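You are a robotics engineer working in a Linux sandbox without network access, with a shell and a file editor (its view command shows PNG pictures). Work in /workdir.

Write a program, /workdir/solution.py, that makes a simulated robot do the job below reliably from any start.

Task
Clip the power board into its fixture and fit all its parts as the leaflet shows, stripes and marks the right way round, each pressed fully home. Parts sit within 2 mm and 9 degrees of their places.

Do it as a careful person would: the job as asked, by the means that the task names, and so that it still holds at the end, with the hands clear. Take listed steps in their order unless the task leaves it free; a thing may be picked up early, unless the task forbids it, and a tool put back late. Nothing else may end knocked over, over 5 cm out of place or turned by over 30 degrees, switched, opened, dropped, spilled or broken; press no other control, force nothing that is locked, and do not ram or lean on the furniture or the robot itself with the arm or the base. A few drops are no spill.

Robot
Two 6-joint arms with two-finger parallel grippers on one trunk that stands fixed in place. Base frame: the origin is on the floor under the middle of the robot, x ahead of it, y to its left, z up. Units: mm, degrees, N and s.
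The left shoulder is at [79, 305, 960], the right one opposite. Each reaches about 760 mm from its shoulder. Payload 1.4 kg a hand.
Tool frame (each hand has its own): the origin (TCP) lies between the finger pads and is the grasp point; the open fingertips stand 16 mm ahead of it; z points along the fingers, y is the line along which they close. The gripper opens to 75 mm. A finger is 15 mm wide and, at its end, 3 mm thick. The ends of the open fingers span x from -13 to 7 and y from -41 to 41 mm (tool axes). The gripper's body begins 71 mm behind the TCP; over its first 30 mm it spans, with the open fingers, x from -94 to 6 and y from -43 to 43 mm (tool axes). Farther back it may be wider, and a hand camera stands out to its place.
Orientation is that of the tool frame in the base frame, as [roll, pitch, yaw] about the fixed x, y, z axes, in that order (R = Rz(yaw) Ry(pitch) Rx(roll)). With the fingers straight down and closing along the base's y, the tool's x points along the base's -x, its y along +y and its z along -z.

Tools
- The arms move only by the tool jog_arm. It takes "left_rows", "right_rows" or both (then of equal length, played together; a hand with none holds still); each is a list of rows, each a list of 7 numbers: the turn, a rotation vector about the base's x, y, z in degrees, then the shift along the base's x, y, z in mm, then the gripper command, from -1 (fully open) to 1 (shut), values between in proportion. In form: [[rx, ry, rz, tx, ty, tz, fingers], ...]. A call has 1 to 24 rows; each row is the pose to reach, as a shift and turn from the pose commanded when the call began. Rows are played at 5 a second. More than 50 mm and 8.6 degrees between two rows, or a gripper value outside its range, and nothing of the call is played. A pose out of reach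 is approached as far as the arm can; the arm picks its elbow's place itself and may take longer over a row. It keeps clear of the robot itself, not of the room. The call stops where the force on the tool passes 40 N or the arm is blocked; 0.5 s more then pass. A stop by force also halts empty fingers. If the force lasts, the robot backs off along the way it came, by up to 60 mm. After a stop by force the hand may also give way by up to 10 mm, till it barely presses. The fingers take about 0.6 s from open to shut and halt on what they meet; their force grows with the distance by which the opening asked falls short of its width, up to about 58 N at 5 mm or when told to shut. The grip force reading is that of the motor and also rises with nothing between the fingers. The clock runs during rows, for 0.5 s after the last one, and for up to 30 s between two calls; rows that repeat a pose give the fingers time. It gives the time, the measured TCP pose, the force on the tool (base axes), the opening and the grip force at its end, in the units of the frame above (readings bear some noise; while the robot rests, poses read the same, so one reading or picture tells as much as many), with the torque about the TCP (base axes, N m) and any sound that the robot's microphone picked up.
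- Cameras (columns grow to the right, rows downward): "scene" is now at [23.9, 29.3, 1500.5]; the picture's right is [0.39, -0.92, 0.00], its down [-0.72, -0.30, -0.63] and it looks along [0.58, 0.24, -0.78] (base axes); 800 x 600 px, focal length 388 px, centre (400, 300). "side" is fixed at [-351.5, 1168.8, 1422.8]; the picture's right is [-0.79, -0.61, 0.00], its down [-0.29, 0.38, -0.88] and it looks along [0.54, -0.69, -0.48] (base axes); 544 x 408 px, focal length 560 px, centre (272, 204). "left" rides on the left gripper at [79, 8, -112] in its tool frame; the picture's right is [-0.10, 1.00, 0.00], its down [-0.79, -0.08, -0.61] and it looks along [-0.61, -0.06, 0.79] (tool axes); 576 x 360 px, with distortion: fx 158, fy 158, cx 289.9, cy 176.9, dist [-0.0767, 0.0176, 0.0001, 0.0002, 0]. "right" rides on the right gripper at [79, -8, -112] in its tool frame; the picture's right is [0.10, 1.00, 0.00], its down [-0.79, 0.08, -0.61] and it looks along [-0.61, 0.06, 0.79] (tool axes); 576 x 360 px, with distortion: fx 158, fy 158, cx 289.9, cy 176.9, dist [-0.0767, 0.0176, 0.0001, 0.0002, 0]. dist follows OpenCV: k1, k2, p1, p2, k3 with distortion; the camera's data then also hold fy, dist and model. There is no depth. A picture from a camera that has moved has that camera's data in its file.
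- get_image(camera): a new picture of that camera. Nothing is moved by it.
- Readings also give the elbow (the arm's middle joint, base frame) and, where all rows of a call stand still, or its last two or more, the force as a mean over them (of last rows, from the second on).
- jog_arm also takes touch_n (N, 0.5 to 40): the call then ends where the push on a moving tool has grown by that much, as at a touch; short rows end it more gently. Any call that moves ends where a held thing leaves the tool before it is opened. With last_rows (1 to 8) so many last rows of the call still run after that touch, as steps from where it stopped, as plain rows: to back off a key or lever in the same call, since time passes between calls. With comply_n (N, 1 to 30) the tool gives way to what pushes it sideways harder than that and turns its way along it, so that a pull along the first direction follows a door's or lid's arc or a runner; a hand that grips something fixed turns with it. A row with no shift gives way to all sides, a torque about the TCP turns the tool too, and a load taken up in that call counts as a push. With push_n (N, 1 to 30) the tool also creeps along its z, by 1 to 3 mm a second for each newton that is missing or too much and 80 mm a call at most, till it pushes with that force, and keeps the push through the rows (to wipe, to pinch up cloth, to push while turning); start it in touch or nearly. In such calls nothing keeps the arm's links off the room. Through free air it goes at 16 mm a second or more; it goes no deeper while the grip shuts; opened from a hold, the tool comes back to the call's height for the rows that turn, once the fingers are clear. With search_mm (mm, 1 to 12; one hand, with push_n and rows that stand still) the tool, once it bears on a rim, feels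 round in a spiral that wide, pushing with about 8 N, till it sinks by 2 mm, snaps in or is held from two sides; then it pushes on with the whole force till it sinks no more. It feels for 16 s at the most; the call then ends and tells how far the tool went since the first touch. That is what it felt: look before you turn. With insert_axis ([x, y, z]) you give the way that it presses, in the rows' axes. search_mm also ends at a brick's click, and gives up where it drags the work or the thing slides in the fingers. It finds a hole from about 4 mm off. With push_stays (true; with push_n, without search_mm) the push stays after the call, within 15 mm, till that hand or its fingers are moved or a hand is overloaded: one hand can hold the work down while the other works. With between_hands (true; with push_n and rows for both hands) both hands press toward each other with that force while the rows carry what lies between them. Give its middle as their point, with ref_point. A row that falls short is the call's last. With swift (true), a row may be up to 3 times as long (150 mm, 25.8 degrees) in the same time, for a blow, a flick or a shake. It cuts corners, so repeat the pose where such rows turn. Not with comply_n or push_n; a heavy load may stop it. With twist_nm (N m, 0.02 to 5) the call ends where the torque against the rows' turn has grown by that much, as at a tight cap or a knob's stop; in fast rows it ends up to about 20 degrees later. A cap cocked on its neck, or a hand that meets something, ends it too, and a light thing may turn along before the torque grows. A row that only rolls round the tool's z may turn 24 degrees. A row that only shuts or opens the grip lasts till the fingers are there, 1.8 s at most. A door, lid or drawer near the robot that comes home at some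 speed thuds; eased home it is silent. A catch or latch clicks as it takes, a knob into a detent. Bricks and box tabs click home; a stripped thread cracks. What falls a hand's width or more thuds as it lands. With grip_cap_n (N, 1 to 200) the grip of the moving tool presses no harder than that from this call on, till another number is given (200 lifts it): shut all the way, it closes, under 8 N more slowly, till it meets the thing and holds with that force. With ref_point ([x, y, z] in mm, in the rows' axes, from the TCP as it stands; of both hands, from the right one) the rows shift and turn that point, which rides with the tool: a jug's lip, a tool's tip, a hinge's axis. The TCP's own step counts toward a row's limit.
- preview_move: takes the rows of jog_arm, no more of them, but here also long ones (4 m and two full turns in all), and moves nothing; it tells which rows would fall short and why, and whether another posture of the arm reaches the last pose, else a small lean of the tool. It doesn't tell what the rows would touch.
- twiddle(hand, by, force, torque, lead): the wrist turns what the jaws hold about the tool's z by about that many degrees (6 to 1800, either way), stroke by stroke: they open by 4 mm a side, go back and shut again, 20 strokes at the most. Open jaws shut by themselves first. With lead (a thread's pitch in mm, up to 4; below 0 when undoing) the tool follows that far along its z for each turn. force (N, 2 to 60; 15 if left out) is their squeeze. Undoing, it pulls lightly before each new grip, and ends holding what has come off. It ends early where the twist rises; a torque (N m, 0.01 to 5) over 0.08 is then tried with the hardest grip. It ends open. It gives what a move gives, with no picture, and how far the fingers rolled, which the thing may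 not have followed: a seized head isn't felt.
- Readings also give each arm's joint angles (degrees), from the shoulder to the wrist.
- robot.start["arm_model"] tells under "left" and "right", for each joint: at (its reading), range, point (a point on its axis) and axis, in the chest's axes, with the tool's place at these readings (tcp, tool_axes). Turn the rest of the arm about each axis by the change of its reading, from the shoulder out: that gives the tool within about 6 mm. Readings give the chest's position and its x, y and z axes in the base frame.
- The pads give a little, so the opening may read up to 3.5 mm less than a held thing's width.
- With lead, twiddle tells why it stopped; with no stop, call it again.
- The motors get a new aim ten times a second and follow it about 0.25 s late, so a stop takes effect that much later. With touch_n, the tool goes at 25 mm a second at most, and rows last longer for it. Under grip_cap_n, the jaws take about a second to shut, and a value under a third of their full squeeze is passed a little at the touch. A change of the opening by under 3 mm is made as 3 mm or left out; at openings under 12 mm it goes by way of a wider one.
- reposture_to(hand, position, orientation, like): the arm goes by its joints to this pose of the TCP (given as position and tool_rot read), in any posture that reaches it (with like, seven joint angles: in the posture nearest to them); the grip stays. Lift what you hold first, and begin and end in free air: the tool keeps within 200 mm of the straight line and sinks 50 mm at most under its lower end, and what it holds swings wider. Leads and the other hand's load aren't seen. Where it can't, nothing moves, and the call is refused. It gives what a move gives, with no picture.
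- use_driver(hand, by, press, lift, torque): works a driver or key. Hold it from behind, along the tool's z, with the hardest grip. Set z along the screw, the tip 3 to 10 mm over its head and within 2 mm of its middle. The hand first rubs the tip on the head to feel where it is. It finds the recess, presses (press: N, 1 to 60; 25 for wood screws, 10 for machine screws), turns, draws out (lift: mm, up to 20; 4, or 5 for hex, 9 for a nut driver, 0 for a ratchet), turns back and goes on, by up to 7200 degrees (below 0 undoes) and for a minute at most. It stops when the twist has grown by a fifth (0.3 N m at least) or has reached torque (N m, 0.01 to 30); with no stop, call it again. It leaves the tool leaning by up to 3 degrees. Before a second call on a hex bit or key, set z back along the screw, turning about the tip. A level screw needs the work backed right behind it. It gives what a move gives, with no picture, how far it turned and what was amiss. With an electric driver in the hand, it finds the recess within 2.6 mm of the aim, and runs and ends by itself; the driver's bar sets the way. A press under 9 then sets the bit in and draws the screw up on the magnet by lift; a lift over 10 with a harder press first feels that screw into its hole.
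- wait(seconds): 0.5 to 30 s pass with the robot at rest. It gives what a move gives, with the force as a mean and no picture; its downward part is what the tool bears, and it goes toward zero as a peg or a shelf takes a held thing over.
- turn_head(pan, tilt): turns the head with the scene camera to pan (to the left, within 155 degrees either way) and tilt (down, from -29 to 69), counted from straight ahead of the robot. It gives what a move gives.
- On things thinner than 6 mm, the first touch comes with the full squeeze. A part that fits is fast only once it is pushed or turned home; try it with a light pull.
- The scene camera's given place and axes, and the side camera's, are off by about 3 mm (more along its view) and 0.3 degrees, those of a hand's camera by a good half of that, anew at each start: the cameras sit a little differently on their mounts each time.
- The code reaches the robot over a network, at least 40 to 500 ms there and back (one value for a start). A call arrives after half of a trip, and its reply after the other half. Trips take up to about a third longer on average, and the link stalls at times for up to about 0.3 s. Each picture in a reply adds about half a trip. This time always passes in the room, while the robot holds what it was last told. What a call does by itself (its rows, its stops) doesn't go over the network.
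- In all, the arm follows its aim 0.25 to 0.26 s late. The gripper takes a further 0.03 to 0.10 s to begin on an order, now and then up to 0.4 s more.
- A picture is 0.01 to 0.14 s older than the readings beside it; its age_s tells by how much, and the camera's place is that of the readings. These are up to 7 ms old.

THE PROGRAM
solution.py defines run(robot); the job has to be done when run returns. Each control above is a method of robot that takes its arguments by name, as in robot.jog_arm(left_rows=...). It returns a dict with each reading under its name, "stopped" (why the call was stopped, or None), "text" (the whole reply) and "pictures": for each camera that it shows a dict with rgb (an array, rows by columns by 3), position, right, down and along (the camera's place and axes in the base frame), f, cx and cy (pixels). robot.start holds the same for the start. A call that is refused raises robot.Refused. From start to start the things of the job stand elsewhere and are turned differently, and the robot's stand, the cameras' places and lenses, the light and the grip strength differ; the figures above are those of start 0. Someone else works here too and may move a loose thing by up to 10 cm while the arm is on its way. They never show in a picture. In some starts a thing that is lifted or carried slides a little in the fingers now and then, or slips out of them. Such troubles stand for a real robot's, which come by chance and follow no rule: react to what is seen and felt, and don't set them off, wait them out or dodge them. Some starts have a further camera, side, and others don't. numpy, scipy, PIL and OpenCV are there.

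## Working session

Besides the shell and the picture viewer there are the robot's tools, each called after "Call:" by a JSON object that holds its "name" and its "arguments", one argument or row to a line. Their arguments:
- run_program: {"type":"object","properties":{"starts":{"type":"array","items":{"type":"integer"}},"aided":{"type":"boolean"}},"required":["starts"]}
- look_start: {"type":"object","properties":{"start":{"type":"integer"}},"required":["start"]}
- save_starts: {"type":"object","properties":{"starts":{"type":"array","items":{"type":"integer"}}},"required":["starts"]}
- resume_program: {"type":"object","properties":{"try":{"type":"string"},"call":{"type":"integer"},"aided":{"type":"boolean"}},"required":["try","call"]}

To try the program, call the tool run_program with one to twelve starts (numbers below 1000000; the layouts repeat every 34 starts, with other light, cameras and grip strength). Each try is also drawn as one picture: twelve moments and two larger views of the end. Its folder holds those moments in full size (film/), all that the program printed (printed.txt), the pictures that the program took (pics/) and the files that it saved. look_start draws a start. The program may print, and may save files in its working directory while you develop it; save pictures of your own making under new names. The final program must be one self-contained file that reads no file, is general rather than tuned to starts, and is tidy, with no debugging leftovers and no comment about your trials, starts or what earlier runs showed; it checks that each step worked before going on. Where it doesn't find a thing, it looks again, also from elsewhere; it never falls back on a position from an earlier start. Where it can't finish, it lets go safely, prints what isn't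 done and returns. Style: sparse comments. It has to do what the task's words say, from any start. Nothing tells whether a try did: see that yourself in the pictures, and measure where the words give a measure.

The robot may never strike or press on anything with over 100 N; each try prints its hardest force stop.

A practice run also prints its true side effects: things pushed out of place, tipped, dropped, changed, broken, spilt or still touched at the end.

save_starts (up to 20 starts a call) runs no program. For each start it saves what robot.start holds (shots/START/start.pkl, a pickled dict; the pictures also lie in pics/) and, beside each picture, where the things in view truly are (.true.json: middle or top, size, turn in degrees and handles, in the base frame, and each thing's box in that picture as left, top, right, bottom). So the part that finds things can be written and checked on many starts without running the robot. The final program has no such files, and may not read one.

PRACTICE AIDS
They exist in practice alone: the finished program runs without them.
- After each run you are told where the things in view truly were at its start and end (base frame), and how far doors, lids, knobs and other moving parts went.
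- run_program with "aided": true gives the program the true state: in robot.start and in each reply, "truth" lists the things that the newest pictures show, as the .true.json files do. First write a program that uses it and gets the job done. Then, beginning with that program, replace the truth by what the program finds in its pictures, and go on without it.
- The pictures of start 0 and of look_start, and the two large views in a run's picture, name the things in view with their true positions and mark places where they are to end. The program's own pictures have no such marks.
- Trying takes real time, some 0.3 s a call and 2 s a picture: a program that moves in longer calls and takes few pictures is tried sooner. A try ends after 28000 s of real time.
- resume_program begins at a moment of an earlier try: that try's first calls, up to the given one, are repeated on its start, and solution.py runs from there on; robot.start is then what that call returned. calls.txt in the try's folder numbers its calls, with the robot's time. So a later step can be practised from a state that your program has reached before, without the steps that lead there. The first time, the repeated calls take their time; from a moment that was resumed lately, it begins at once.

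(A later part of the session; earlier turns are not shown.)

View /workdir/runs/047_start141/scene.png

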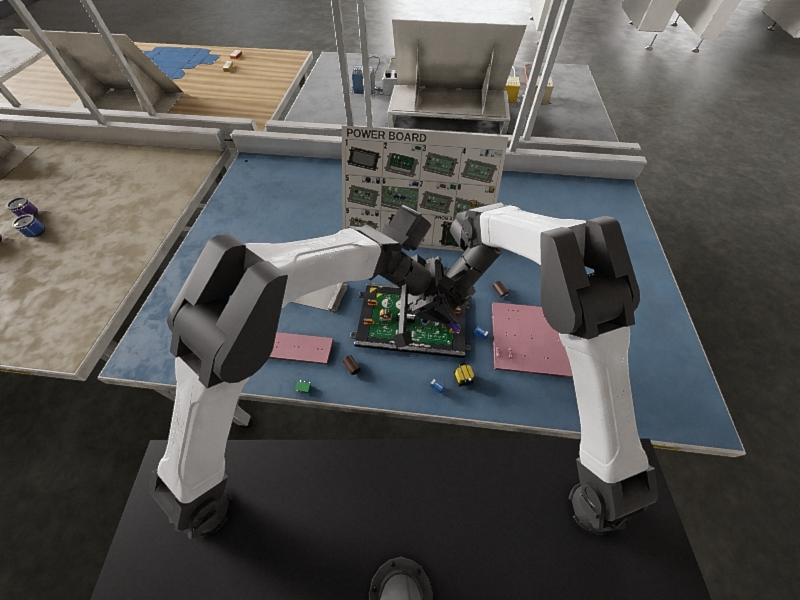

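```bash
cd /workdir && cat src/g_find.py src/h_plan.py
```

```text
# ---------------------------------------------------------------- finding the things

class Map:
    """The table as a picture shows it, redrawn from straight above."""

    STEP = 2.0
    LEVEL = TABLE + 9
    LENS = Lens({"f": 5000 / STEP, "cx": 420, "cy": 210, "rgb": np.zeros((420, 840))})
    CAMERA = pose(np.array([[0, -1, 0], [-1, 0, 0], [0, 0, -1]]), (500, 0, LEVEL + 5000))
    POINTS = apply(CAMERA, 5000 * LENS.rays((0, 0, 840, 420)))

    def __init__(self, picture):
        self.source, self.uv = picture, picture.project(self.POINTS).astype(np.float32)
        self.whole = (0, 0, picture.lens.width, picture.lens.height)
        self.free = ~grow(np.isfinite(nearest(picture, self.whole)), 2)
        self.shown = (self.warp(self.free) > 0.99) & (norm(self.POINTS - picture.camera[:3, 3], axis=2) < 1.9 * (picture.camera[2, 3] - TABLE))
        rgb = self.warp(picture.rgb)
        hues = shades(blur(rgb, 1.5))[..., :2]
        bluish = self.shown & (hues[..., 1] < -10)
        self.colour = np.median(rgb[bluish], 0) if bluish.any() else np.zeros(3, np.float32)
        self.plain = self.shown & (norm(hues - shades(self.colour)[:2], axis=2) < 0.55 * norm(shades(self.colour)[:2]))
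        self.picture = Picture(self.LENS, np.where(self.shown[..., None], rgb, self.colour), self.CAMERA)

    def warp(self, img):
        return cv2.remap(img.astype(np.float32), self.uv, None, cv2.INTER_LINEAR)

    @classmethod
    def at(cls, img, places):
        u, v = np.clip(cls.LENS.project(apply(inv(cls.CAMERA), places)).round().astype(int), 0, (839, 419)).T
        return img[v, u]

    def cover(self, things):
        return self.warp(np.isfinite(nearest(replace(self.source, others=things), self.whole))) > 0.5

    def table(self):
        """The table's top, with all that is on it."""
        _, labels, stats, _ = cv2.connectedComponentsWithStats(cv2.erode(self.plain.astype(np.uint8), np.ones((5, 5))))
        largest = np.argmax(np.r_[0, stats[1:, cv2.CC_STAT_AREA]])
        hull = cv2.convexHull(cv2.findNonZero((labels == largest).astype(np.uint8)))
        return cv2.fillConvexPoly(np.zeros(labels.shape, np.uint8), hull, 1) > 0

    def greenest(self):
        red, yellow, _ = np.moveaxis(shades(self.picture.rgb), -1, 0)
        u, v = cv2.minMaxLoc(blur(((red < -25) & (yellow > -5)).astype(np.float32), 25))[3]
        return self.POINTS[v, u]

    def locate(self, model, level, yaws, tilt=0.1, keep=2, middle=CAMERA[:3, 3], reach=800):
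        """Where a flat thing lies."""
        middle = middle * (1, 1, 0) + level * UP
        poses = [pose(rz(rad(yaw)), middle) for yaw in yaws]
        found = Search(self.picture, middle, norm(model.box.half), reach).best(model, poses, keep, -1e8)
        fits = [fit(self.source, model, T, spread((8, 8, tilt), (tilt, tilt, 6)), (2.5, 2.5, 1.5, 0.8, 0)) for _, T in found]
        return max(fits, key=lambda e: e.gain, default=Estimate(poses[0], None))

    def oddness(self, things):
        """How much each spot differs from the bare table and the big things on it."""
        seen = self.source.rgb.astype(np.float32)
        drawn, cover = np.zeros_like(seen), np.zeros(seen.shape[:2], bool)
        for k, (model, T) in enumerate(things):
            c = fit(replace(self.source, others=self.source.others + things[k + 1:]), model, T, spread(3, 0.5), (2, 1, 0, 0)).last
            if c:
                drawn[c.cut][c.region], cover[c.cut][c.region] = c.drawn[c.region], True
        table = np.where((cover | ~self.free)[..., None], fill_in(seen, self.free & ~cover, 8), seen).astype(np.uint8)
        size = 2 * int(40 * self.source.lens.f / (self.source.camera[2, 3] - TABLE)) + 1
        expected, seen = blur(np.where(cover[..., None], drawn, cv2.medianBlur(table, size)).astype(np.float32), 0.6), blur(seen, 0.6)
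        shadow = np.clip(seen.sum(2) / (expected.sum(2) + 1), 0.5, 1)[..., None]
        expected, seen, around = shades(expected * shadow), shades(seen), np.ones((3, 3))
        more, less = np.maximum(seen - cv2.dilate(expected, around), 0), np.maximum(cv2.erode(expected, around) - seen, 0)
        return self.warp(norm(more + less, axis=2)) * self.shown

    def blobs(self, oddness, least):
        """The places where something seems to lie, the plainest first."""
        within = np.hypot(self.POINTS[..., 0] - 60, np.abs(self.POINTS[..., 1]) - 300) < 770
        strength, places = blur(np.minimum(oddness, 30) * within, 2.5), []
        while strength.max() > least and len(places) < 25:
            spot = cv2.minMaxLoc(strength)[3]
            weight = cv2.circle(np.zeros_like(strength), spot, 11, 1, -1) * strength ** 2
            places.append(np.tensordot(weight, self.POINTS, 2) / weight.sum())
            cv2.circle(strength, spot, 15, 0, -1)
        return places


class Scout(Bench):
    def nearer(self, place):
        return self.arms["left" if place[1] > 0 else "right"]

    def spare(self):
        return [part for part in self.parts if not part.slot and not part.holder]

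    def bodies(self, own=None):
        """What hides the table from the head's camera, or from an arm's own: the robot, and the parts that are held or fitted."""
        balls = np.concatenate([limbs(arm.hand, arm.q)[:-2] for arm in self.arms.values() if arm is not own])
        arms = Model([Solid("black", *[near(c, 55) for c in P]) for P in balls])
        hands = [(gripper(arm.hand, round(arm.gap), arm is not own), arm.tool) for arm in self.arms.values()]
        return [(PLINTH, np.eye(4)), (arms, np.eye(4))] + hands + self.loose(self.board, *self.spare())

    def find_fixture(self, view):
        found = view.locate(OPEN_FIXTURE, TABLE + 11.1, range(-130, -45, 8))
        if found.match < 0.4:
            raise Trouble("the fixture is not to be seen")
        level = pose(rz(heading(found.T)), (*found.T[:2, 3], TABLE + 11.1))
        self.fixture = Thing(self.belief, "fixture", Kind(OPEN_FIXTURE), level, spread(0.01, 0.001))
        self.clips = dict.fromkeys(PIVOTS, 0)

    def find_board(self, view):
        for reach in (60, 800):
            found = view.locate(BOARD.model, TABLE + 18, range(0, 360, 6), 6, 4, view.greenest(), reach)
            if found.match > 0.5 and found.presence > 0.3 and found.gain > 0:
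                break
        else:
            raise Trouble("the board is not to be seen")
        self.board = Thing(self.belief, "board", BOARD, found.T, spread(6, 4))
        self.board.rivals = [(pose(rz(math.pi)), 0.0)]

    def find_leaflet(self, picture):
        F, found = self.fixture.T, []
        for x in (-120, 0, 120):
            poses = [pose(F[:3, :3] @ rz(rad(turn)), apply(F, (x, 240, TABLE - F[2, 3]))) for turn in range(-30, 31, 6)]
            found += Search(picture, apply(poses[5], LEAFLET.middle), 280, 100).best(LEAFLET, poses, 1)
        fits = [fit(picture, LEAFLET, T, spread((12, 12, 0.1), (0.5, 0.1, 4)), (4, 2.5, 1.5, 0.8)) for _, T in found]
        self.furnished(fits)
        return [(LEAFLET, e.T) for e in sorted(fits, key=lambda e: -e.gain)[:1] if e.match > 0.2 and e.presence > 0.3]

    def furnished(self, finds):
        pass

    def survey(self, pan=0, least=13):
        """Goes over the whole table with the head's camera; gives the places where unknown things lie."""
        for arm in self.arms.values():
            self.park(arm)
        self.rig.take(self.rig.robot.turn_head(pan=pan, tilt=56))
        picture, self.unknown = self.rig.picture("scene"), []
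        self.chart(replace(picture, others=self.bodies()))
        view = Map(replace(picture, others=self.bodies() + self.leaflet))
        oddness = view.oddness(self.flats()) * self.top
        self.plain = cv2.distanceTransform((self.top & view.plain & (oddness < 9)).astype(np.uint8), cv2.DIST_L2, 3) * Map.STEP
        for part in self.spare():
            cover = view.cover([(part.model, part.T)])
            if (cover & view.shown).sum() > 0.7 * cover.sum() and np.mean(oddness[cover & view.shown] > 8) < 0.2:
                self.parts.remove(part)
        return self.strays(view, oddness, least)

    def overlook(self, patch, least=13):
        """The same for a patch of the table, with a hand's camera."""
        arm = self.nearer(patch.middle)
        self.make_way(arm, patch.middle)
        if not self.face(arm, patch):
            return []
        shot = View(self, arm)
        if patch is self.fixture:
            shot.observe(patch)
        view = Map(replace(shot.picture(), others=self.bodies(arm) + self.leaflet))
        return self.strays(view, view.oddness(self.flats()) * (self.top | view.table()), least)

    def strays(self, view, oddness, least):
        self.charted(view, oddness)
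        return view.blobs(oddness * ~grow(view.cover(self.loose(self.mounted and self.board)), 3), least)

    def chart(self, picture):
        """Finds the big things."""
        view = Map(picture)
        self.top = view.table()
        if not self.fixture:
            self.find_fixture(view)
        if not self.board:
            self.find_board(view)
        self.leaflet = self.leaflet or self.find_leaflet(picture)
        self.furniture, ahead = [], deg(heading(self.fixture.T))
        for model, span in zip(PLATES + (REST,), (45, 90, 90)):
            found = Map(replace(picture, others=picture.others + self.leaflet + self.flats())).locate(model, TABLE, ahead + np.arange(-span, span, 9))
            self.furnished([found])
            if found.match > 0.4 and found.presence > 0.3 and found.gain > 0:
                self.furniture.append((model, found.T))
        self.props = [] if self.mounted else [(Model([Solid("white", 100, 85, (-40, -3))]), self.board.T)]

    def charted(self, *a):
        pass

    def flats(self):
        return self.furniture + [(FIXTURE, self.fixture.T), (BOARD.model, self.board.T)] + self.clip_poses()

    def bare(self, spots):
        return Map.at(self.plain, spots) > 27

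    def ground(self, place, radius):
        """The lowest and the highest level that a thing at some place may lie on."""
        ring = np.array([(r * math.cos(a), r * math.sin(a)) for r in (0, radius / 2, radius) for a in rad(range(0, 360, 45))])
        levels = np.arange(TABLE, TABLE + 25, 0.5)
        P = np.dstack([np.broadcast_to((place[:2] + ring)[:, None], (len(ring), len(levels), 2)), np.tile(levels, (len(ring), 1))])
        inside = np.any([model.distance(apply(inv(T), P)) < 0.25 for model, T in self.flats() if model is not CLIP], 0)
        tops = np.where(inside, levels, TABLE).max(1)
        return tops.min(), tops.max()

    def sieve(self, picture, place):
        def on_table(spots):
            return Map.at(self.top, spots) | (norm((spots - place)[:, :2], axis=1) < 25)
        picture = replace(picture, others=picture.others + self.leaflet)
        return Sieve(picture, np.r_[place[:2], np.mean(self.ground(place, 15)) + 12], 28, self.flats(), on_table)

    def guesses(self, search, place, name):
        """The poses in which a kind of part would explain a picture best, with the doubt that goes with each."""
        kind = KINDS[name]
        size, found = norm(kind.model.box.half), []
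        low, high = self.ground(place, size)
        level, uneven = (low + high) / 2, min(high - low, 10)
        for k, (gain, T) in enumerate(search.best(kind.model, lying(kind.rests, place, level, 20 - 5 * kind.shiny), 8, -500 * kind.shiny)):
            gain, T = search.climb(kind.model, gain, T, range(0 if uneven > 2 and k < 4 else 2, 3))
            cov = spread((5, 5, 3 + uneven / 2), (5 + uneven / 2, 5 + uneven / 2, 8), pose(T[:3, :3].T, kind.model.middle))
            cov += spread(0, 30 * (np.arange(3) == kind.axis))
            estimate = fit(search.picture, kind.model, T, cov, (1.2, 0.7, 0, 0))
            if estimate.match + estimate.presence / 2 > 0.72 and min(estimate.match, estimate.presence) > 0.3 and estimate.gain > -30:
                found.append(((estimate.gain + 0.6 * gain) * (1 - 0.15 * kind.oddity(estimate.T)), estimate, T, cov))
        return sorted(found, key=lambda guess: -guess[0])

    def missing(self):
        return [name for name in KINDS if sum(part.name == name for part in self.parts) < sum(slot.kind == name for slot in SLOTS)]

    def classify(self, picture, place, wanted, least=0.075):
        """The kinds of part that a picture may show at a place, each with its score and the guesses at its pose; the best first."""
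        search, level, likely, found = self.sieve(picture, place), np.mean(self.ground(place, 15)), [], []
        keen = wanted if len(wanted) < 3 else ()
        for name, kind in KINDS.items():
            rests = kind.rests if name in keen else kind.rests[:6:2]
            likely += [(*best, name) for best in search.best(kind.model, lying(rests, place, level, 30), 1, -100 - 400 * kind.shiny)]
        likely.sort(key=lambda entry: -entry[0])
        for k, (gain, T, name) in enumerate(likely):
            if name in keen or k < 3 and gain > 0.3 * likely[0][0] or name in wanted and KINDS[name].shiny:
                guesses = self.guesses(search, apply(T, KINDS[name].model.middle) if gain > 0 else place, name)
                size = ConvexHull(KINDS[name].model.hull).area * (picture.lens.f / norm(T[:3, 3] - picture.camera[:3, 3])) ** 1.5
                if guesses and guesses[0][0] > least * size and not self.belongs(picture, guesses[0][1]):
                    letdowns = sum(dud == name and norm((spot - place)[:2]) < 20 for dud, spot in self.duds)
                    found.append((guesses[0][0] * 0.6 ** letdowns, name, guesses))
        self.identified(place, {name: guesses for _, name, guesses in found}, {name: gain for gain, _, name in likely})
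        return sorted(found, key=lambda entry: -entry[0])

    def identify(self, lump):
        """Takes stock of the part at a lump's place, from a second side where the first leaves doubt."""
        place, arm = lump.middle, self.nearer(lump.middle)
        self.make_way(arm, place)
        for lead, least in ((1.6, 0.13), (0.5, 0.075)):
            if not self.face(arm, lump, shun=[(lump.model, lump.T)]):
                return
            view, count = View(self, arm), len(self.parts)
            lump.eyes.append(apply(inv(lump.T), arm.eye))
            while self.missing() and not self.explained(place):
                found = self.classify(view.picture(), place, self.missing(), least)
                score, name, guesses = next((entry for entry in found if entry[1] in self.missing()), (0, None, None))
                if score <= lead * max([0] + [entry[0] for entry in found if entry[1] != name]):
                    break
                self.parts.append(Thing(self.belief, name, KINDS[name], pose(None, place), np.eye(6)))
                self.recognise(view, self.parts[-1], guesses)
            if len(self.parts) > count:
                return

    def explained(self, place):
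        return any(part.model.distance(apply(inv(part.world), place)) < 11 for part in self.parts)

    def belongs(self, picture, found):
        """Whether what looks like a part is as well explained by one of the big things."""
        whole = np.zeros(picture.rgb.shape[:2])
        for model, T in self.flats():
            if found.last and model.distance(apply(inv(T), found.T[:3, 3])) < 30:
                c = fit(picture, model, T, spread(3, 4 if model is CLIP else 0.6), (2, 1, 0, 0)).last
                if c:
                    whole[c.cut] = np.maximum(whole[c.cut], c.gains)
        return not found.last or np.minimum(whole[found.last.cut], found.last.gains).clip(0).sum() > 0.6 * found.last.gains.clip(0).sum()

    def recognise(self, view, part, guesses):
        """Takes the best guess for a part's pose, and keeps the others in mind."""
        (_, best, T, cov), kind = guesses[0], part.kind
        part.put(T, cov)
        view.accept(part, view.measure(part, best.T))
        part.rivals = []
        part.suspect(kind.flips + [inv(best.T) @ other.T for _, other, _, _ in guesses[1:]], 0)
        view.weigh(part)

    def identified(self, *a):
        pass

    def in_fixture(self, place):
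        return (np.abs(apply(inv(self.fixture.T), place)[:2]) < (140, 100)).all()

    def inspect(self, places):
        """Takes a close look at the places that no known part accounts for; till the board is in, only in the fixture."""
        kept = [lump for lump in self.unknown if all(norm((lump[1][:3, 3] - place)[:2]) > 30 for place in places)]
        self.unknown = [(LUMP.model, pose(None, (*place[:2], TABLE))) for place in places] + kept
        while self.missing():
            efforts = [self.effort(T[:3, 3]) + 400 * k / len(self.missing()) if self.mounted or self.in_fixture(T[:3, 3]) else np.inf for k, (_, T) in enumerate(self.unknown)]
            if not np.isfinite(efforts).any():
                return
            lump = Thing(Belief(), "lump", LUMP, self.unknown.pop(int(np.argmin(efforts)))[1], np.eye(6))
            if not self.explained(lump.middle):
                self.identify(lump)
        self.unknown = []

    def effort(self, place):
        return norm(self.nearer(place).tip - place)

    def take_stock(self):
        """Looks for the missing parts, with the head and then from the hands, till all are known."""
        looks = [self.survey] + [partial(self.overlook, Thing(Belief(), "patch", BOARD, pose(None, (x, s * y, TABLE)), np.eye(6)))
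                                 for x, y in ((260, 200), (260, 620), (520, 480), (580, 150)) for s in (-1, 1)]
        for look in looks + [partial(self.overlook, self.fixture, 9), partial(self.survey, 25, 8), partial(self.survey, -25, 8)]:
            self.inspect(look())
            if not self.missing():
                return


# ---------------------------------------------------------------- choosing grasps

HANDING = 1.0
TURNS = Rotation.random(1500, random_state=0).as_matrix()


def back(T, distance):
    return T @ pose(None, (0, 0, -distance))


class Planner(Scout):
    def other(self, arm):
        return self.arms[OTHER[arm.hand]]

    def reach(self, arm, part, G, places, spare, leeway=0, tolls=0):
        """What it costs to have each grasp on a part at the best of some places, and which place that is."""
        cost, where = np.full(len(G), np.inf), np.zeros(len(G), int)
        down = np.einsum("pk,gkc->pgc", places[:, 2, :3], G.T[:, :3, 1:3])
        p, g = np.nonzero((np.abs(down[..., 0]) < 0.45) & (down[..., 1] < -0.3))
        p, g = np.array([p, g])[:, draw(G.cost[g], 20000)]
        W = places[p] @ G.T[g]
        free = np.minimum(slack(arm.hand, arm.joints(W)), slack(arm.hand, arm.joints(shifted(W, 25 * UP))) + 2) - leeway
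        own = np.where(free > 1, 2.5 / np.maximum(free, 1), np.inf) + 3 * down[p, g, 0] ** 2 + np.broadcast_to(tolls, len(places))[p]
        for width in np.unique(G.width):
            balls = bulk(arm.hand, width + spare, leeway)
            which = np.flatnonzero(G.width[g] == width)
            own[which] += 0.3 * tight(height(W[which], balls), 0.3)
            order = which[draw(own[which] + G.cost[g[which]], len(which))]
            own[order[800:]], which = np.inf, order[:800][np.isfinite(own[order[:800]])]
            own[which] += tight(clearance(W[which], balls, self.obstacles(part), 8.0), 0.7)
        order = np.argsort(-own)
        cost[g[order]], where[g[order]] = own[order], p[order]
        return cost, where

    def fitting(self, arm, part, goal, G, leeway=0):
        if part.name == "fuse":
            G = replace(G, cost=np.where(G.width > 20, G.cost, np.inf))
        cost, where = self.reach(arm, part, G, goal @ part.kind.alike, 6, leeway)
        cost += 6 * part.kind.snaps * np.maximum((part.kind.alike[where] @ G.T)[:, 2, 2] + 0.75, 0)
        return np.where(np.isfinite(G.cost), cost, np.inf), where

    def onward(self, arm, part, goal, G, depth):
        """The grasps that lead to a goal with no more than so many hand-overs, with the cost of the rest."""
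        direct = G.plus(self.fitting(arm, part, goal, G, 4)[0])
        if not depth or not len(G):
            return direct
        takers = self.onward(self.arms[OTHER[arm.hand]], part, goal, grasps(part.kind), depth - 1).sample(110)
        some = G.sample(110)
        handed = some.plus(HANDING + (together(arm.hand, some, takers) + takers.cost).min(1, initial=np.inf))
        return Grasps.join([direct, handed]).plus(0)

    def picks(self, arm, part):
        G = grasps(part.kind)
        return G.plus(self.reach(arm, part, G, part.T[None], 13)[0])

    def rough_picks(self, arm, part):
        """Grasps that need not be square to a part: the fingers turn it as they shut."""
        if part is self.board:
            return self.picks(arm, part)
        top = max([*part.T[:3, :3].T, *-part.T[:3, :3].T], key=lambda axis: axis[2])
        sets, tilts = [], [np.eye(3)] + [rotation(np.cross(top, UP))] * (part.kind.axis is None and int(top[2] < 0.99))
        for turn, tilt in itertools.product((-28, -14, 0, 14, 28), tilts):
            twisted = turned(part.T, rz(rad(turn)) @ tilt, part.middle)
            for G in (grasps(part.kind), grasps(part.kind, True)):
                G = G.plus(self.reach(arm, part, G, twisted[None], 13 + abs(turn) // 3)[0] + angle(twisted, part.T) / 20)[:40]
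                G.T = inv(part.T) @ twisted @ G.T
                sets.append(G[[clearance(T[None], bulk(arm.hand, min(width + 15 + abs(turn) // 3, 75)), [(part.model, np.eye(4))])[0] > 2.5
                               for T, width in zip(G.T, G.width)]])
        return Grasps.join(sets).plus(0)

    def touches(self, arm, point, part=None):
        """Tool poses with the fingertips at a point, which may be on a part; the most upright first."""
        yaw, lean = (g.ravel() for g in np.meshgrid(range(0, 360, 10), range(0, 62, 3)))
        R = aim(yaw, lean)
        poses, balls = pose(R, point - R @ (0.75, 0, 16) + np.outer(5.75 * np.sin(rad(lean)), UP)), bulk(arm.hand, 10)
        free = np.minimum(*(slack(arm.hand, arm.joints(shifted(poses, z * UP))) for z in (0, 30)))
        good = (free > 3) & (np.minimum(height(poses, balls), clearance(poses, balls, self.obstacles(part))) > 1.5)
        return poses[good][np.argsort((lean + 60 / np.maximum(free, 1))[good])]

    def footholds(self, arm, part):
        """Tool poses with the fingertips on the plate that a part's pins are stuck in, if they are; those near it first."""
        low = part.model.legs and part.world[2, 2] > 0.98 and part.world[2, 3] < TABLE + 13
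        for model, T in self.furniture if low else ():
            if model is not REST and (np.abs(apply(inv(T) @ part.world, part.model.legs)) < model.box.half + 3)[:, :2].all(1).any():
                spots = apply(T, CHANCE.uniform(-1, 1, (60, 3)) * (model.box.half - 12) * (1, 1, 0) + 11 * UP)
                for spot in spots[np.argsort(2 * norm(spots - part.middle, axis=1) + norm(spots - T[:3, 3], axis=1))]:
                    touches = self.touches(arm, spot)
                    for touch in touches[clearance(touches, bulk(arm.hand, 10), self.hands(arm) + self.loose()) > 15][:3]:
                        if self.room(arm, shifted(touch, 25 * UP)[None])[0] > 10 and self.passable(arm, arm.joints(shifted(touch, 25 * UP))):
                            yield touch

    def shoves(self, arm, part):
        """Ways to push a part along, each with the tool pose to begin at; those toward the fixture and toward more room first."""
        hull, home = apply(part.T, part.model.hull) - part.middle, unit(self.fixture.middle - part.middle)
        ways = rz(rad(np.arange(0, 360, 20)))[:, :, 0]
        room = clearance(pose(None, 22 * ways + 6 * UP) @ part.T, rim(part.model, np.eye(4)), self.obstacles(part), 15.0)
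        for way in ways[draw(-ways @ home - room / 5, len(ways))]:
            for touch in self.touches(arm, part.middle + ((hull @ way).min() - 13) * way + (hull[:, 2].min() + 4) * UP)[:1]:
                if slack(arm.hand, arm.joints(shifted(touch, 30 * way))) > 2:
                    yield way, touch

    def first_grasp(self, part, goal):
        """The cost, the hand and the grasp with which a part is best taken up on its way to a goal."""
        picks, best = {arm: self.picks(arm, part) for arm in self.arms.values()}, (np.inf, None, None)
        for depth, enough in enumerate((2.0, 3.5, 0) if part is not self.board else (0,)):
            for arm, G in picks.items():
                G = self.onward(arm, part, goal, G, depth)
                if len(G) and G.cost[0] < best[0]:
                    best = G.cost[0], arm, G[:1]
            if best[0] < enough:
                break
        return best

    def best_place(self, part, goal, places, tolls=0):
        """From which of some places a part is best taken to its goal, and at what cost."""
        best = np.inf, places[0]
        for depth, enough in enumerate((2.5, 0) if part is not self.board else (0,)):
            for arm in self.arms.values():
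                G = self.onward(arm, part, goal, grasps(part.kind), depth).sample(400)
                cost, where = self.reach(arm, part, G, places, 13, 3, tolls - np.min(tolls))
                if (cost + G.cost).min(initial=np.inf) < best[0]:
                    best = (cost + G.cost).min(), places[where[np.argmin(cost + G.cost)]]
            if best[0] < enough:
                break
        return best

    def takings(self, part, goal):
        """The grasps with which the other hand may take a part over."""
        giver, taker, G = part.holder, self.other(part.holder), grasps(part.kind)
        direct = self.onward(taker, part, goal, G, 0).sample(1500)
        direct = direct.plus(HANDING + together(giver.hand, part.grasp, direct)[0])
        if direct.cost.min(initial=np.inf) < 4:
            return direct.sample(12)
        some = G.sample(2000)
        some = self.onward(taker, part, goal, some.plus(HANDING + together(giver.hand, part.grasp, some)[0]), 1)
        return Grasps.join([direct, some]).sample(12)

    def showings(self, part):
        """Poses of the other hand, in a held part's frame, from which it sees what the holder's own camera can't."""
        arm, helper, n = part.holder, self.other(part.holder), 1500
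        R, middle = TURNS[CHANCE.permutation(len(TURNS))[:n]], part.model.middle
        sight = (R @ ry(rad(CHANCE.uniform(-28, -8, n))) @ rx(rad(CHANCE.uniform(-20, 20, n))))[:, :, 2]
        far = CHANCE.uniform(95, 150, n)
        cameras = middle - far[:, None] * sight
        T, holder = pose(R, cameras) @ inv(helper.seat), [(gripper(arm.hand, part.width), inv(part.T))]
        own = unit(middle - apply(inv(part.T), arm.seat[:3, 3]))
        cost = far / 80 + 3 * hidden(part.model, np.eye(4), cameras, holder) + 3 * (sight @ own) ** 2 - np.abs(sight @ part.T[1, :3])
        cost += sum(1.5 * np.maximum(sight @ unit(middle - eye), 0) ** 4 for eye in part.eyes[-3:])
        cost += np.maximum(sight[:, 2] + 0.55, 0) * (2.5 if part.doubtful or part.kind.axis == 2 else 0.8)
        cost += np.where(clearance(T, bulk(helper.hand, round(helper.gap)), holder + [(part.model, np.eye(4))]) > 22, 0, np.inf)
        return Grasps(T, np.full(n, round(helper.gap)), np.zeros(n)).plus(cost)[:60]

    def meetings(self, part, options, distance):
        """Poses of the holder, each with an option that the other hand can get to from some distance back; the best first."""
        giver, taker = part.holder, self.other(part.holder)
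        spots = np.array(list(itertools.product((300, 370, 440), (-110, 0, 110), (TABLE + 90, TABLE + 140))))
        places = pose(TURNS, spots[:, None]).reshape(-1, 4, 4) @ pose(None, -part.model.middle)
        places = places[slack(giver.hand, giver.joints(places @ inv(part.T))) > 10]
        places, options = places[CHANCE.integers(len(places), size=40000)], options[CHANCE.integers(len(options), size=40000)]
        A, B = places @ inv(part.T), places @ options.T
        qa, qb = giver.joints(A), taker.joints(B)
        free = np.minimum(slack(giver.hand, qa), slack(taker.hand, qb))
        over = np.abs(apply(inv(self.fixture.T), places[:, :3, 3])[:, :2]) < (130, 95)
        cost = options.cost + 12 / np.maximum(free, 1e-3) + 0.7 * (A[:, 2, 2] + (B @ taker.seat)[:, 2, 2]) + places[:, 2, 3] / 250
        cost += 0.3 * over.all(1) + 0.15 * np.abs(qa - giver.q).max(1)
        best = np.argsort(cost)[:min(300, (free > 8).sum())]
        A, B, options = A[best], B[best], options[best]
        ok = apart(giver.hand, qa[best], qb[best]) > 20
        for arm, T, gap in ((giver, A, part.width), (taker, B, min(options.width.max(initial=0) + 16, 75))):
            for poses in (T, back(T, distance)):
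                balls = bulk(arm.hand, gap)
                ok &= (slack(arm.hand, arm.joints(poses)) > 5) & (height(poses, balls) > 28)
                ok &= clearance(poses, balls, self.obstacles(part)) > 26
        return [(A[k], options[[k]]) for k in np.flatnonzero(ok)[:10]]
```

```bash
cd /workdir && cat src/i_work.py
```

```text
# ---------------------------------------------------------------- handling

def raised(T, height):
    """A tool pose lifted without taking a finger toward what lies between them."""
    return shifted(T, height * unit(UP - T[2, 1] * T[:3, 1]))


def squared(kind, T):
    """How a part comes to sit in the tool frame when the fingers shut on it, and its width there."""
    across = T[1, :3]
    axis = int(np.argmax(np.abs(across)))
    if kind.axis is None or axis == kind.axis:
        normal = np.sign(across[axis]) * np.eye(3)[axis]
    else:
        normal, axis = unit(across * (np.arange(3) != kind.axis)), 1
    face = next(face for face in (*kind.pinches, *kind.makeshift, kind.ends) if face.across == axis)
    T = turned(T, rotation(np.cross(T[:3, :3] @ normal, (0, 1, 0))), apply(T, face.centre))
    return shifted(T, (0, -apply(T, face.centre)[1], 0)), round(2 * face.half[axis])


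class Hunt:
    """The search for the holes that a held thing goes into: it is dabbed down wherever they are likeliest to be.

    A spot is a shift along x and y and a turn, given as the way that it takes the pins."""

    def __init__(self, bench, part, base, seat, level, doubt):
        self.bench, self.arm, self.part, self.base, self.seat = bench, part.holder, part, base, seat
        self.spin = part.kind.alike[np.argmin(angle(base.T @ seat @ part.kind.alike, part.world))]
        self.lever = max(map(norm, part.model.legs), default=90)
        self.guesses = CHANCE.multivariate_normal(np.zeros(6), doubt, 600)[:, [0, 1, 5]] * (1, 1, self.lever) * CHANCE.choice((1, 1, 2), (600, 1))
        self.level, self.highest, self.landings, self.bias, self.spot = level, level + 2.2, np.zeros((0, 4)), np.zeros(3), None

    def over(self, *heights):
        turn = rz(self.spot[2] / self.lever)
        return [self.base.T @ self.seat @ pose(turn, (*self.spot[:2], self.level + z)) @ self.spin @ inv(self.part.T) for z in heights]

    def stance(self):
        """The thing's spot and height by the camera alone, as a load bends the arm more than it reads."""
        view, board = View(self.bench, self.arm), self.part is self.bench.board
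        off = inv(view.glance(self.base) @ self.seat) @ (view.glance(self.part) if board else self.part.world) @ inv(self.spin)
        return np.r_[off[:2, 3], heading(off) * self.lever, apply(off, BOARD_CORNERS * board)[:, 2].max()]

    def likeliest(self):
        close = np.exp(-cdist(self.guesses, self.landings[:, :3]) ** 2)
        odds = np.where(self.landings[:, 3] < self.level - 1, 0.1 + close, 1 - 0.9 * close).prod(1)
        return self.guesses[np.argmax(np.exp(-cdist(self.guesses, self.guesses) ** 2 / 1.5) @ odds)]

    def dab(self, push, spot=None):
        """Sets the thing down once; gives how far it sank."""
        rise = [] if self.spot is None else self.over(-2, -1, 0, 2, 4)
        self.spot = (self.likeliest() if spot is None else spot) - self.bias
        self.arm.settle(*self.over(6), 2, via=rise + self.over(6))
        self.arm.bear(push, apply(self.base.T @ self.seat, self.part.model.middle), *self.over(4, 2.5, 1, -0.5, -2))
        self.landings = np.r_[self.landings, [self.stance()]]
        self.bias += (self.landings[-1, :3] - self.spot - self.bias) / (min(len(self.landings), 4) + 0.4)
        self.level = min(np.percentile(self.landings[:, 3], 70, method="higher"), self.highest)
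        self.bench.dabbed(self.part, len(self.landings), self.spot, self.landings[-1], self.level)
        return self.level - self.landings[-1, 3]

    def leave(self):
        self.arm.glide(*self.over(-2, 0, 3, 6, 35), step=10)


class Worker(Planner):
    def look(self, arm, *things, least=0.4):
        view = View(self, arm)
        return all([view.observe(thing, least) for thing in things])

    def examine(self, view, part):
        """Finds a part that may have shifted, and which way round it is."""
        scale = 0.4 if part is self.board else 1
        if not part.holder:
            self.belief.blur(part, part.doubt((1.5, 1.5, 0.1), (0.3, 0.3, 3 * scale)))
        for least in (0.5, 0.6):
            if part.rivals:
                view.weigh(part)
            if view.observe(part, least):
                return True
            self.belief.blur(part, part.doubt((3, 0.3, 3), (1, 9 * scale, 1)) if part.holder else part.doubt((6, 6, 0.5), (2, 2, 10 * scale)))
        return False

    def check(self, part):
        """Looks at a loose part from new sides till it is clear how it lies."""
        arm, misses = self.nearer(part.middle), 0
        self.make_way(arm, part.middle)
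        for _ in range(3):
            if not self.face(arm, part):
                return
            view, before = View(self, arm), part.T
            if self.examine(view, part):
                if not part.doubtful and angle(before, part.T) < 12:
                    return
            elif part is self.board or not self.refind(view, part):
                misses += 1
                if misses > 1:
                    self.forget(part)

    def refind(self, view, part):
        found = self.classify(view.picture(part), part.middle, [part.name])
        for score, name, guesses in found:
            if name == part.name and score > 0.6 * found[0][0]:
                self.recognise(view, part, guesses)
                return True
        return False

    def meet(self, part, options, distance):
        """Brings a held part and the other hand together; gives the option that this came to."""
        giver, taker = part.holder, self.other(part.holder)
        for A, option in self.meetings(part, options, distance) if len(options) else []:
            goal = giver.joints(A)
            if not self.passable(giver, goal) or apart(giver.hand, goal, taker.q) < 25:
                self.park(taker)
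            now, giver.q = giver.q, goal
            clear = self.passable(taker, taker.joints(back(part.world @ option.T[0], distance)))
            giver.q = now
            if clear:
                self.travel(giver, goal)
                self.travel(taker, back(part.world @ option.T[0], distance), min(option.width[0] + 15, 75) if distance else None)
                return option

    def gauge(self, part):
        """Shows a held part to the other hand's camera, to learn how it sits in the fingers."""
        arm, helper = part.holder, self.other(part.holder)
        self.belief.blur(part, part.doubt((1.5, 0.1, 1.5), (0.3, 4, 0.3)) + spread(0, 5 * (np.arange(3) == part.kind.axis)))
        for k in range(4):
            if not self.meet(part, self.showings(part), 0):
                self.park(helper)
                continue
            views, before = [View(self, helper), View(self, arm)], part.T
            for view in views:
                view.take_bearings()
            seen = all([self.examine(view, part) for view in views])
            part.gauged = views[1].in_hand(part, part.T).T
            if seen and angle(before, part.T) < 8 and norm(before[:3, 3] - part.T[:3, 3]) < 4 and (k > 1 or not part.doubtful):
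                return
        if part.gauged is None:
            part.gauged = View(self, arm).in_hand(part, part.T).T

    def unmoved(self, part, view):
        """Whether a part still sits in the fingers as it was gauged."""
        now, then = view.in_hand(part, part.gauged), view.in_hand(part, part.gauged, 0.04)
        a, b = (view.picture().project(apply(view.arm.tool @ T, part.model.hull)) for T in (now.T, part.gauged))
        moved = self.slid(norm(a - b, axis=1).mean()) > 1.8 + 0.7 * part.slides and now.gain > then.gain + 15
        if moved or max(now.match, then.match) < 0.3 - 0.15 * part.slides:
            part.gauged, part.slides = None, part.slides + 1
        return part.gauged is not None

    def slid(self, x):
        return x

    def seize(self, arm, part):
        arm.grip(0)
        T, width = squared(part.kind, inv(arm.tool) @ part.world)
        if not width - 4.5 - PIN * (abs(T[1, 2]) > 0.9) < arm.gap < width + 3:
            arm.grip(min(width + 14, 75))
            return False
        giver, opening = part.holder, part.width + 12
        part.put(T, spread((1.2, 0.3, 1.2), (0.7, 3, 0.7), pose(T[:3, :3].T, apply(inv(T), TIP))), arm)
        part.width, arm.clamped, arm.weight = width, arm.gap, part.kind.weight
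        if giver:
            giver.grip(opening)
        return True

    def release(self, part, spare=12, rise=40):
        arm = part.holder
        part.put(part.world, spread(1, 20 / norm(part.model.box.half) + 0.5, pose(None, part.model.middle)))
        arm.grip(part.width + spare)
        arm.glide(raised(arm.tool, 12), raised(arm.tool, rise), step=10)

    def hold_plate(self, part):
        """Where a gripped part stands in the holes of a plate, holds that down with the other hand, and gives that hand."""
        helper = self.other(part.holder)
        for touch in self.footholds(helper, part):
            self.travel(helper, shifted(touch, 25 * UP), 10)
            helper.bear(14, None, *[shifted(touch, z * UP) for z in (15, 8, 4, 2, 0, -2)])
            return helper

    def pick(self, arm, part, grasp):
        G, twist = grasp.T[0], 1 - np.abs(grasp.T[0, :3, 1]).max() if part.kind.axis is None else 0
        self.make_way(arm, part.middle)
        self.travel(arm, raised(part.T @ G, 30), min(grasp.width[0] + 15 + 80 * twist, 75))
        view, before = View(self, arm), part.T
        seen = self.examine(view, part) or view.in_place(part)
        if not seen or norm(apply(before, part.model.middle) - part.middle) > 12 or angle(before, part.T) > 20:
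            self.check(part)
            return False
        arm.settle(raised(part.T @ G, 10), 2, 10)
        self.look(arm, part)
        arm.settle(part.T @ G, 1.2, 5)
        held, level = self.seize(arm, part), arm.tip[2]
        helper = held and self.hold_plate(part)
        arm.glide(raised(arm.tool, 10), shifted(arm.tool, 35 * UP), step=10)
        if not held:
            self.forget(part)
        if part is not self.board:
            part.suspect(part.kind.flips, -50)
            for pull in (14, 20, 26, 32):
                if arm.tip[2] < level + 15:
                    arm.bear(-pull, part.middle)
                    arm.bear(0, part.middle)
        if helper:
            helper.bear(0)
            helper.glide(shifted(helper.tool, 30 * UP), step=10)
        return True

    def shove(self, part):
        """Pushes a thing that can't be gripped where it lies a little way, with the shut fingers."""
        arm = self.nearer(part.middle)
        for way, touch in self.shoves(arm, part):
            self.make_way(arm, part.middle)
            self.travel(arm, shifted(touch, 30 * UP), 4)
            arm.settle(touch, 2)
            arm.glide(*[shifted(touch, d * way + z * UP) for d, z in ((30, 0), (24, 2), (24, 30))], step=5)
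            part.put(shifted(part.T, 22 * way), part.doubt((8, 8, 3), (4, 4, 15)))
            part.unsettle()
            return self.check(part)
        raise Trouble(f"no hand can get at the {part.name}")

    def forget(self, part):
        if part is self.board:
            self.board = None
        else:
            self.parts.remove(part)
            self.duds.append((part.name, part.middle))
        raise Trouble(f"the {part.name} is not where it was")

    def put_down(self, part, place):
        arm = part.holder
        self.make_way(arm, place[:3, 3])
        self.travel(arm, shifted(place, 25 * UP) @ inv(part.T))
        arm.glide(*[shifted(place, z * UP) @ inv(part.T) for z in (6, 3, 0, -2, -3.5)], step=8)
        self.release(part)
        part.put(place, part.doubt((5, 5, 1), (4, 4, 8)))
        part.unsettle()
        self.examine(View(self, arm), part)
        self.check(part)

    def hand_over(self, part, options):
        """Passes a part to the other hand; tells whether there is a way to."""
        giver, taker = part.holder, self.other(part.holder)
        grasp = self.meet(part, options, 55)
        if not grasp:
            return False
        view = View(self, giver)
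        view.take_bearings()
        if not self.unmoved(part, view):
            return True
        for distance in (25, 8, 0):
            view = View(self, taker)
            view.take_bearings()
            if not view.observe(part, 0.4) and distance > 20:
                part.gauged = None
                return True
            taker.settle(back(part.world @ grasp.T[0], distance), 1 + distance / 15, 5 + distance / 4)
        free = giver if self.seize(taker, part) else taker
        free.glide(back(free.tool, 15), back(free.tool, 55), step=10)
        if free is taker:
            raise Trouble(f"the {taker.hand} hand got no hold of the {part.name}")
        return True

    def dabbed(self, *a):
        pass

    def press(self, arm, point, most=35):
        """Bears down harder and harder till something snaps, short of the force at which the robot would back off."""
        start = arm.tool
        for push in [push for push in (8, 17, 23, 27, 31, 35) if arm.push < push <= most]:
            if self.rig.snapped or not arm.bear(push, point, start) or norm(arm.force) > 35:
                break
            self.pressed(arm, push)
        arm.bear(0, point, shifted(start, min((arm.tool - start)[2, 3], 0) * UP))
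        self.pressed(arm, 0)

    def pressed(self, *a):
        pass

    def lay_on(self, part, slot):
        """Sets the fuse down on its clips, again and again till it is midway between the holder's ends."""
        hunt = Hunt(self, part, self.board, slot.entry, 0, np.eye(6))
        for k in range(16):
            hunt.dab(1, np.zeros(3))
            if (np.abs(hunt.landings[-1, :2]) < np.array([0.35, 1.2]) + 0.04 * k).all():
                return True
        hunt.leave()
        return False

    def poke(self, arm, touch, point):
        """Presses on a point with the fingertips."""
        arm.opening = 10
        arm.settle(shifted(touch, 9 * UP), 0.8)
        arm.glide(*[shifted(touch, z * UP) for z in (7, 5, 3, 1, -1)])
        self.press(arm, point)
        arm.glide(shifted(arm.tool, 15 * UP), step=10)
        arm.opening = 44
        arm.glide(shifted(arm.tool, 25 * UP), step=10)

    def snap_in(self, arm, part, slot, R):
        """Presses the fuse through its clips, if it lies right on them."""
        view = View(self, arm)
        view.observe(self.board)
        entry = self.board.T @ slot.entry
        part.put(entry, spread((2, 1, 2), 3))
        seen, off = view.observe(part, 0.4), (inv(entry) @ part.T)[:3, 3]
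        self.dabbed(part, 99, off, off, seen)
        if not seen or (np.abs(off) < (1.2, 2.5, 9)).all():
            point = entry[:3, 3] - 3 * UP
            self.poke(arm, pose(R, point - R @ (0.75, 0, 21)), point)

    def tamp(self, arm, part):
        """Presses on a part's top."""
        point = apply(part.T, (*part.model.middle[:2], part.model.box.corners[:, 2].max()))
        for touch in self.touches(arm, point, part)[:1]:
            self.travel(arm, shifted(touch, 20 * UP), 10)
            self.look(arm, self.board)
            self.poke(arm, touch, point)

    def push_home(self, part, slot):
        """Finds the holes and presses the part in. The first dab goes wide, to learn how high it stands on its pins."""
        arm, kind = part.holder, part.kind
        doubt = part.doubt((0.7, 0.5, 0.7), (0.7, 2, 0.7)) + spread(0, (0, 0, 4 * (kind.axis == 2)))
        hunt = Hunt(self, part, self.board, slot.seat, PIN, doubt)
        for k in range(18):
            sunk = hunt.dab(12 if kind.snaps else 7, None if k else (-3.5 * np.sign(slot.place[0]), 0, 0))
            if sunk > 0.9 and (kind.snaps or sunk < 3.8):
                self.press(arm, part.middle, 35 if kind.snaps else 17)
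                sunk = hunt.level - hunt.stance()[3]
            if self.rig.snapped or sunk > 3.3:
                arm.bear(0, part.middle)
                return True
            if k > 1 and hunt.level < 1.3:
                break
        hunt.leave()
        return False

    def insert(self, part, slot):
        """Fits the part that a hand holds; tells whether it got to try."""
        arm, fuse = part.holder, part.name == "fuse"
        seat = slot.entry @ part.kind.alike[self.fitting(arm, part, self.board.T @ slot.entry, part.grasp)[1][0]]
        goal = self.board.T @ seat
        self.make_way(arm, goal[:3, 3])
        high = next(h for h in (14, 24, 34, 44, 54) if h > 50 or self.room(arm, (shifted(goal, h * UP) @ inv(part.T))[None], True)[0] > 8)
        self.travel(arm, shifted(goal, high * UP) @ inv(part.T))
        view = View(self, arm)
        view.observe(self.board)
        if not self.unmoved(part, view):
            return False
        arm.settle(shifted(self.board.T @ seat, high * UP) @ inv(part.T), 1.5)
        self.rig.snapped = False
        if not (self.lay_on if fuse else self.push_home)(part, slot):
            part.gauged = None
            part.suspect(part.kind.flips, -5)
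            raise Trouble(f"the {part.name} doesn't go in")
        R = arm.tool[:3, :3]
        self.release(part, 6)
        part.slot, part.rivals, part.credit = slot, [], 40
        if fuse:
            self.snap_in(arm, part, slot, R)
        part.put(self.board.T @ slot.seat, part.doubt(0.3, 0.5))
        if part.kind.snaps and not self.rig.snapped and not fuse:
            self.tamp(arm, part)
        self.audit(arm, part)
        return True

    def sits(self, part, view):
        """Whether a picture shows a part down in its seat, level and the right way round."""
        seat, picture = self.board.T @ part.slot.seat, view.picture(part)
        found = fit(picture, part.model, seat, part.doubt((0.7, 0.7, 3), (3, 3, 1)))
        self.note(view, part, found)
        off = inv(seat) @ found.T
        self.turned_round(off)
        if not convincing(found, 0.4) or abs(off[2, 3]) > 2.2 or off[2, 2] < math.cos(rad(6)):
            return False
        right, wrong = (fit(picture, part.model, seat @ pose(rz(a)), spread(0.7, 1), (0.7, 0, 0)).gain for a in (0, math.pi))
        part.credit += (right - wrong) * part.kind.marked
        part.eyes.append(apply(inv(seat), view.arm.eye))
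        return part.credit > 0

    def audit(self, arm, *parts):
        """Makes sure that some parts sit right, and the other fitted ones in sight; what doesn't counts as loose again."""
        view = View(self, arm)
        if view.observe(self.board):
            parts += tuple(part for part in self.parts if part.slot and part not in parts and view.shows(part))
        amiss = [part for part in parts if not self.sits(part, view)]
        for part in list(amiss):
            for looker in (arm, arm, self.other(arm), self.other(arm)):
                if part in amiss and self.face(looker, part):
                    view = View(self, looker)
                    view.observe(self.board)
                    amiss = [other for other in amiss if not ((other is part or view.shows(other)) and self.sits(other, view))]
        for part in amiss:
            part.slot = None
            part.put(part.T, part.doubt(3, 6))
            part.suspect(part.kind.flips, -10)
        if amiss:
            raise Trouble(f"the {amiss[0].name} doesn't sit right")

    def turned_round(self, *a):
        pass
```

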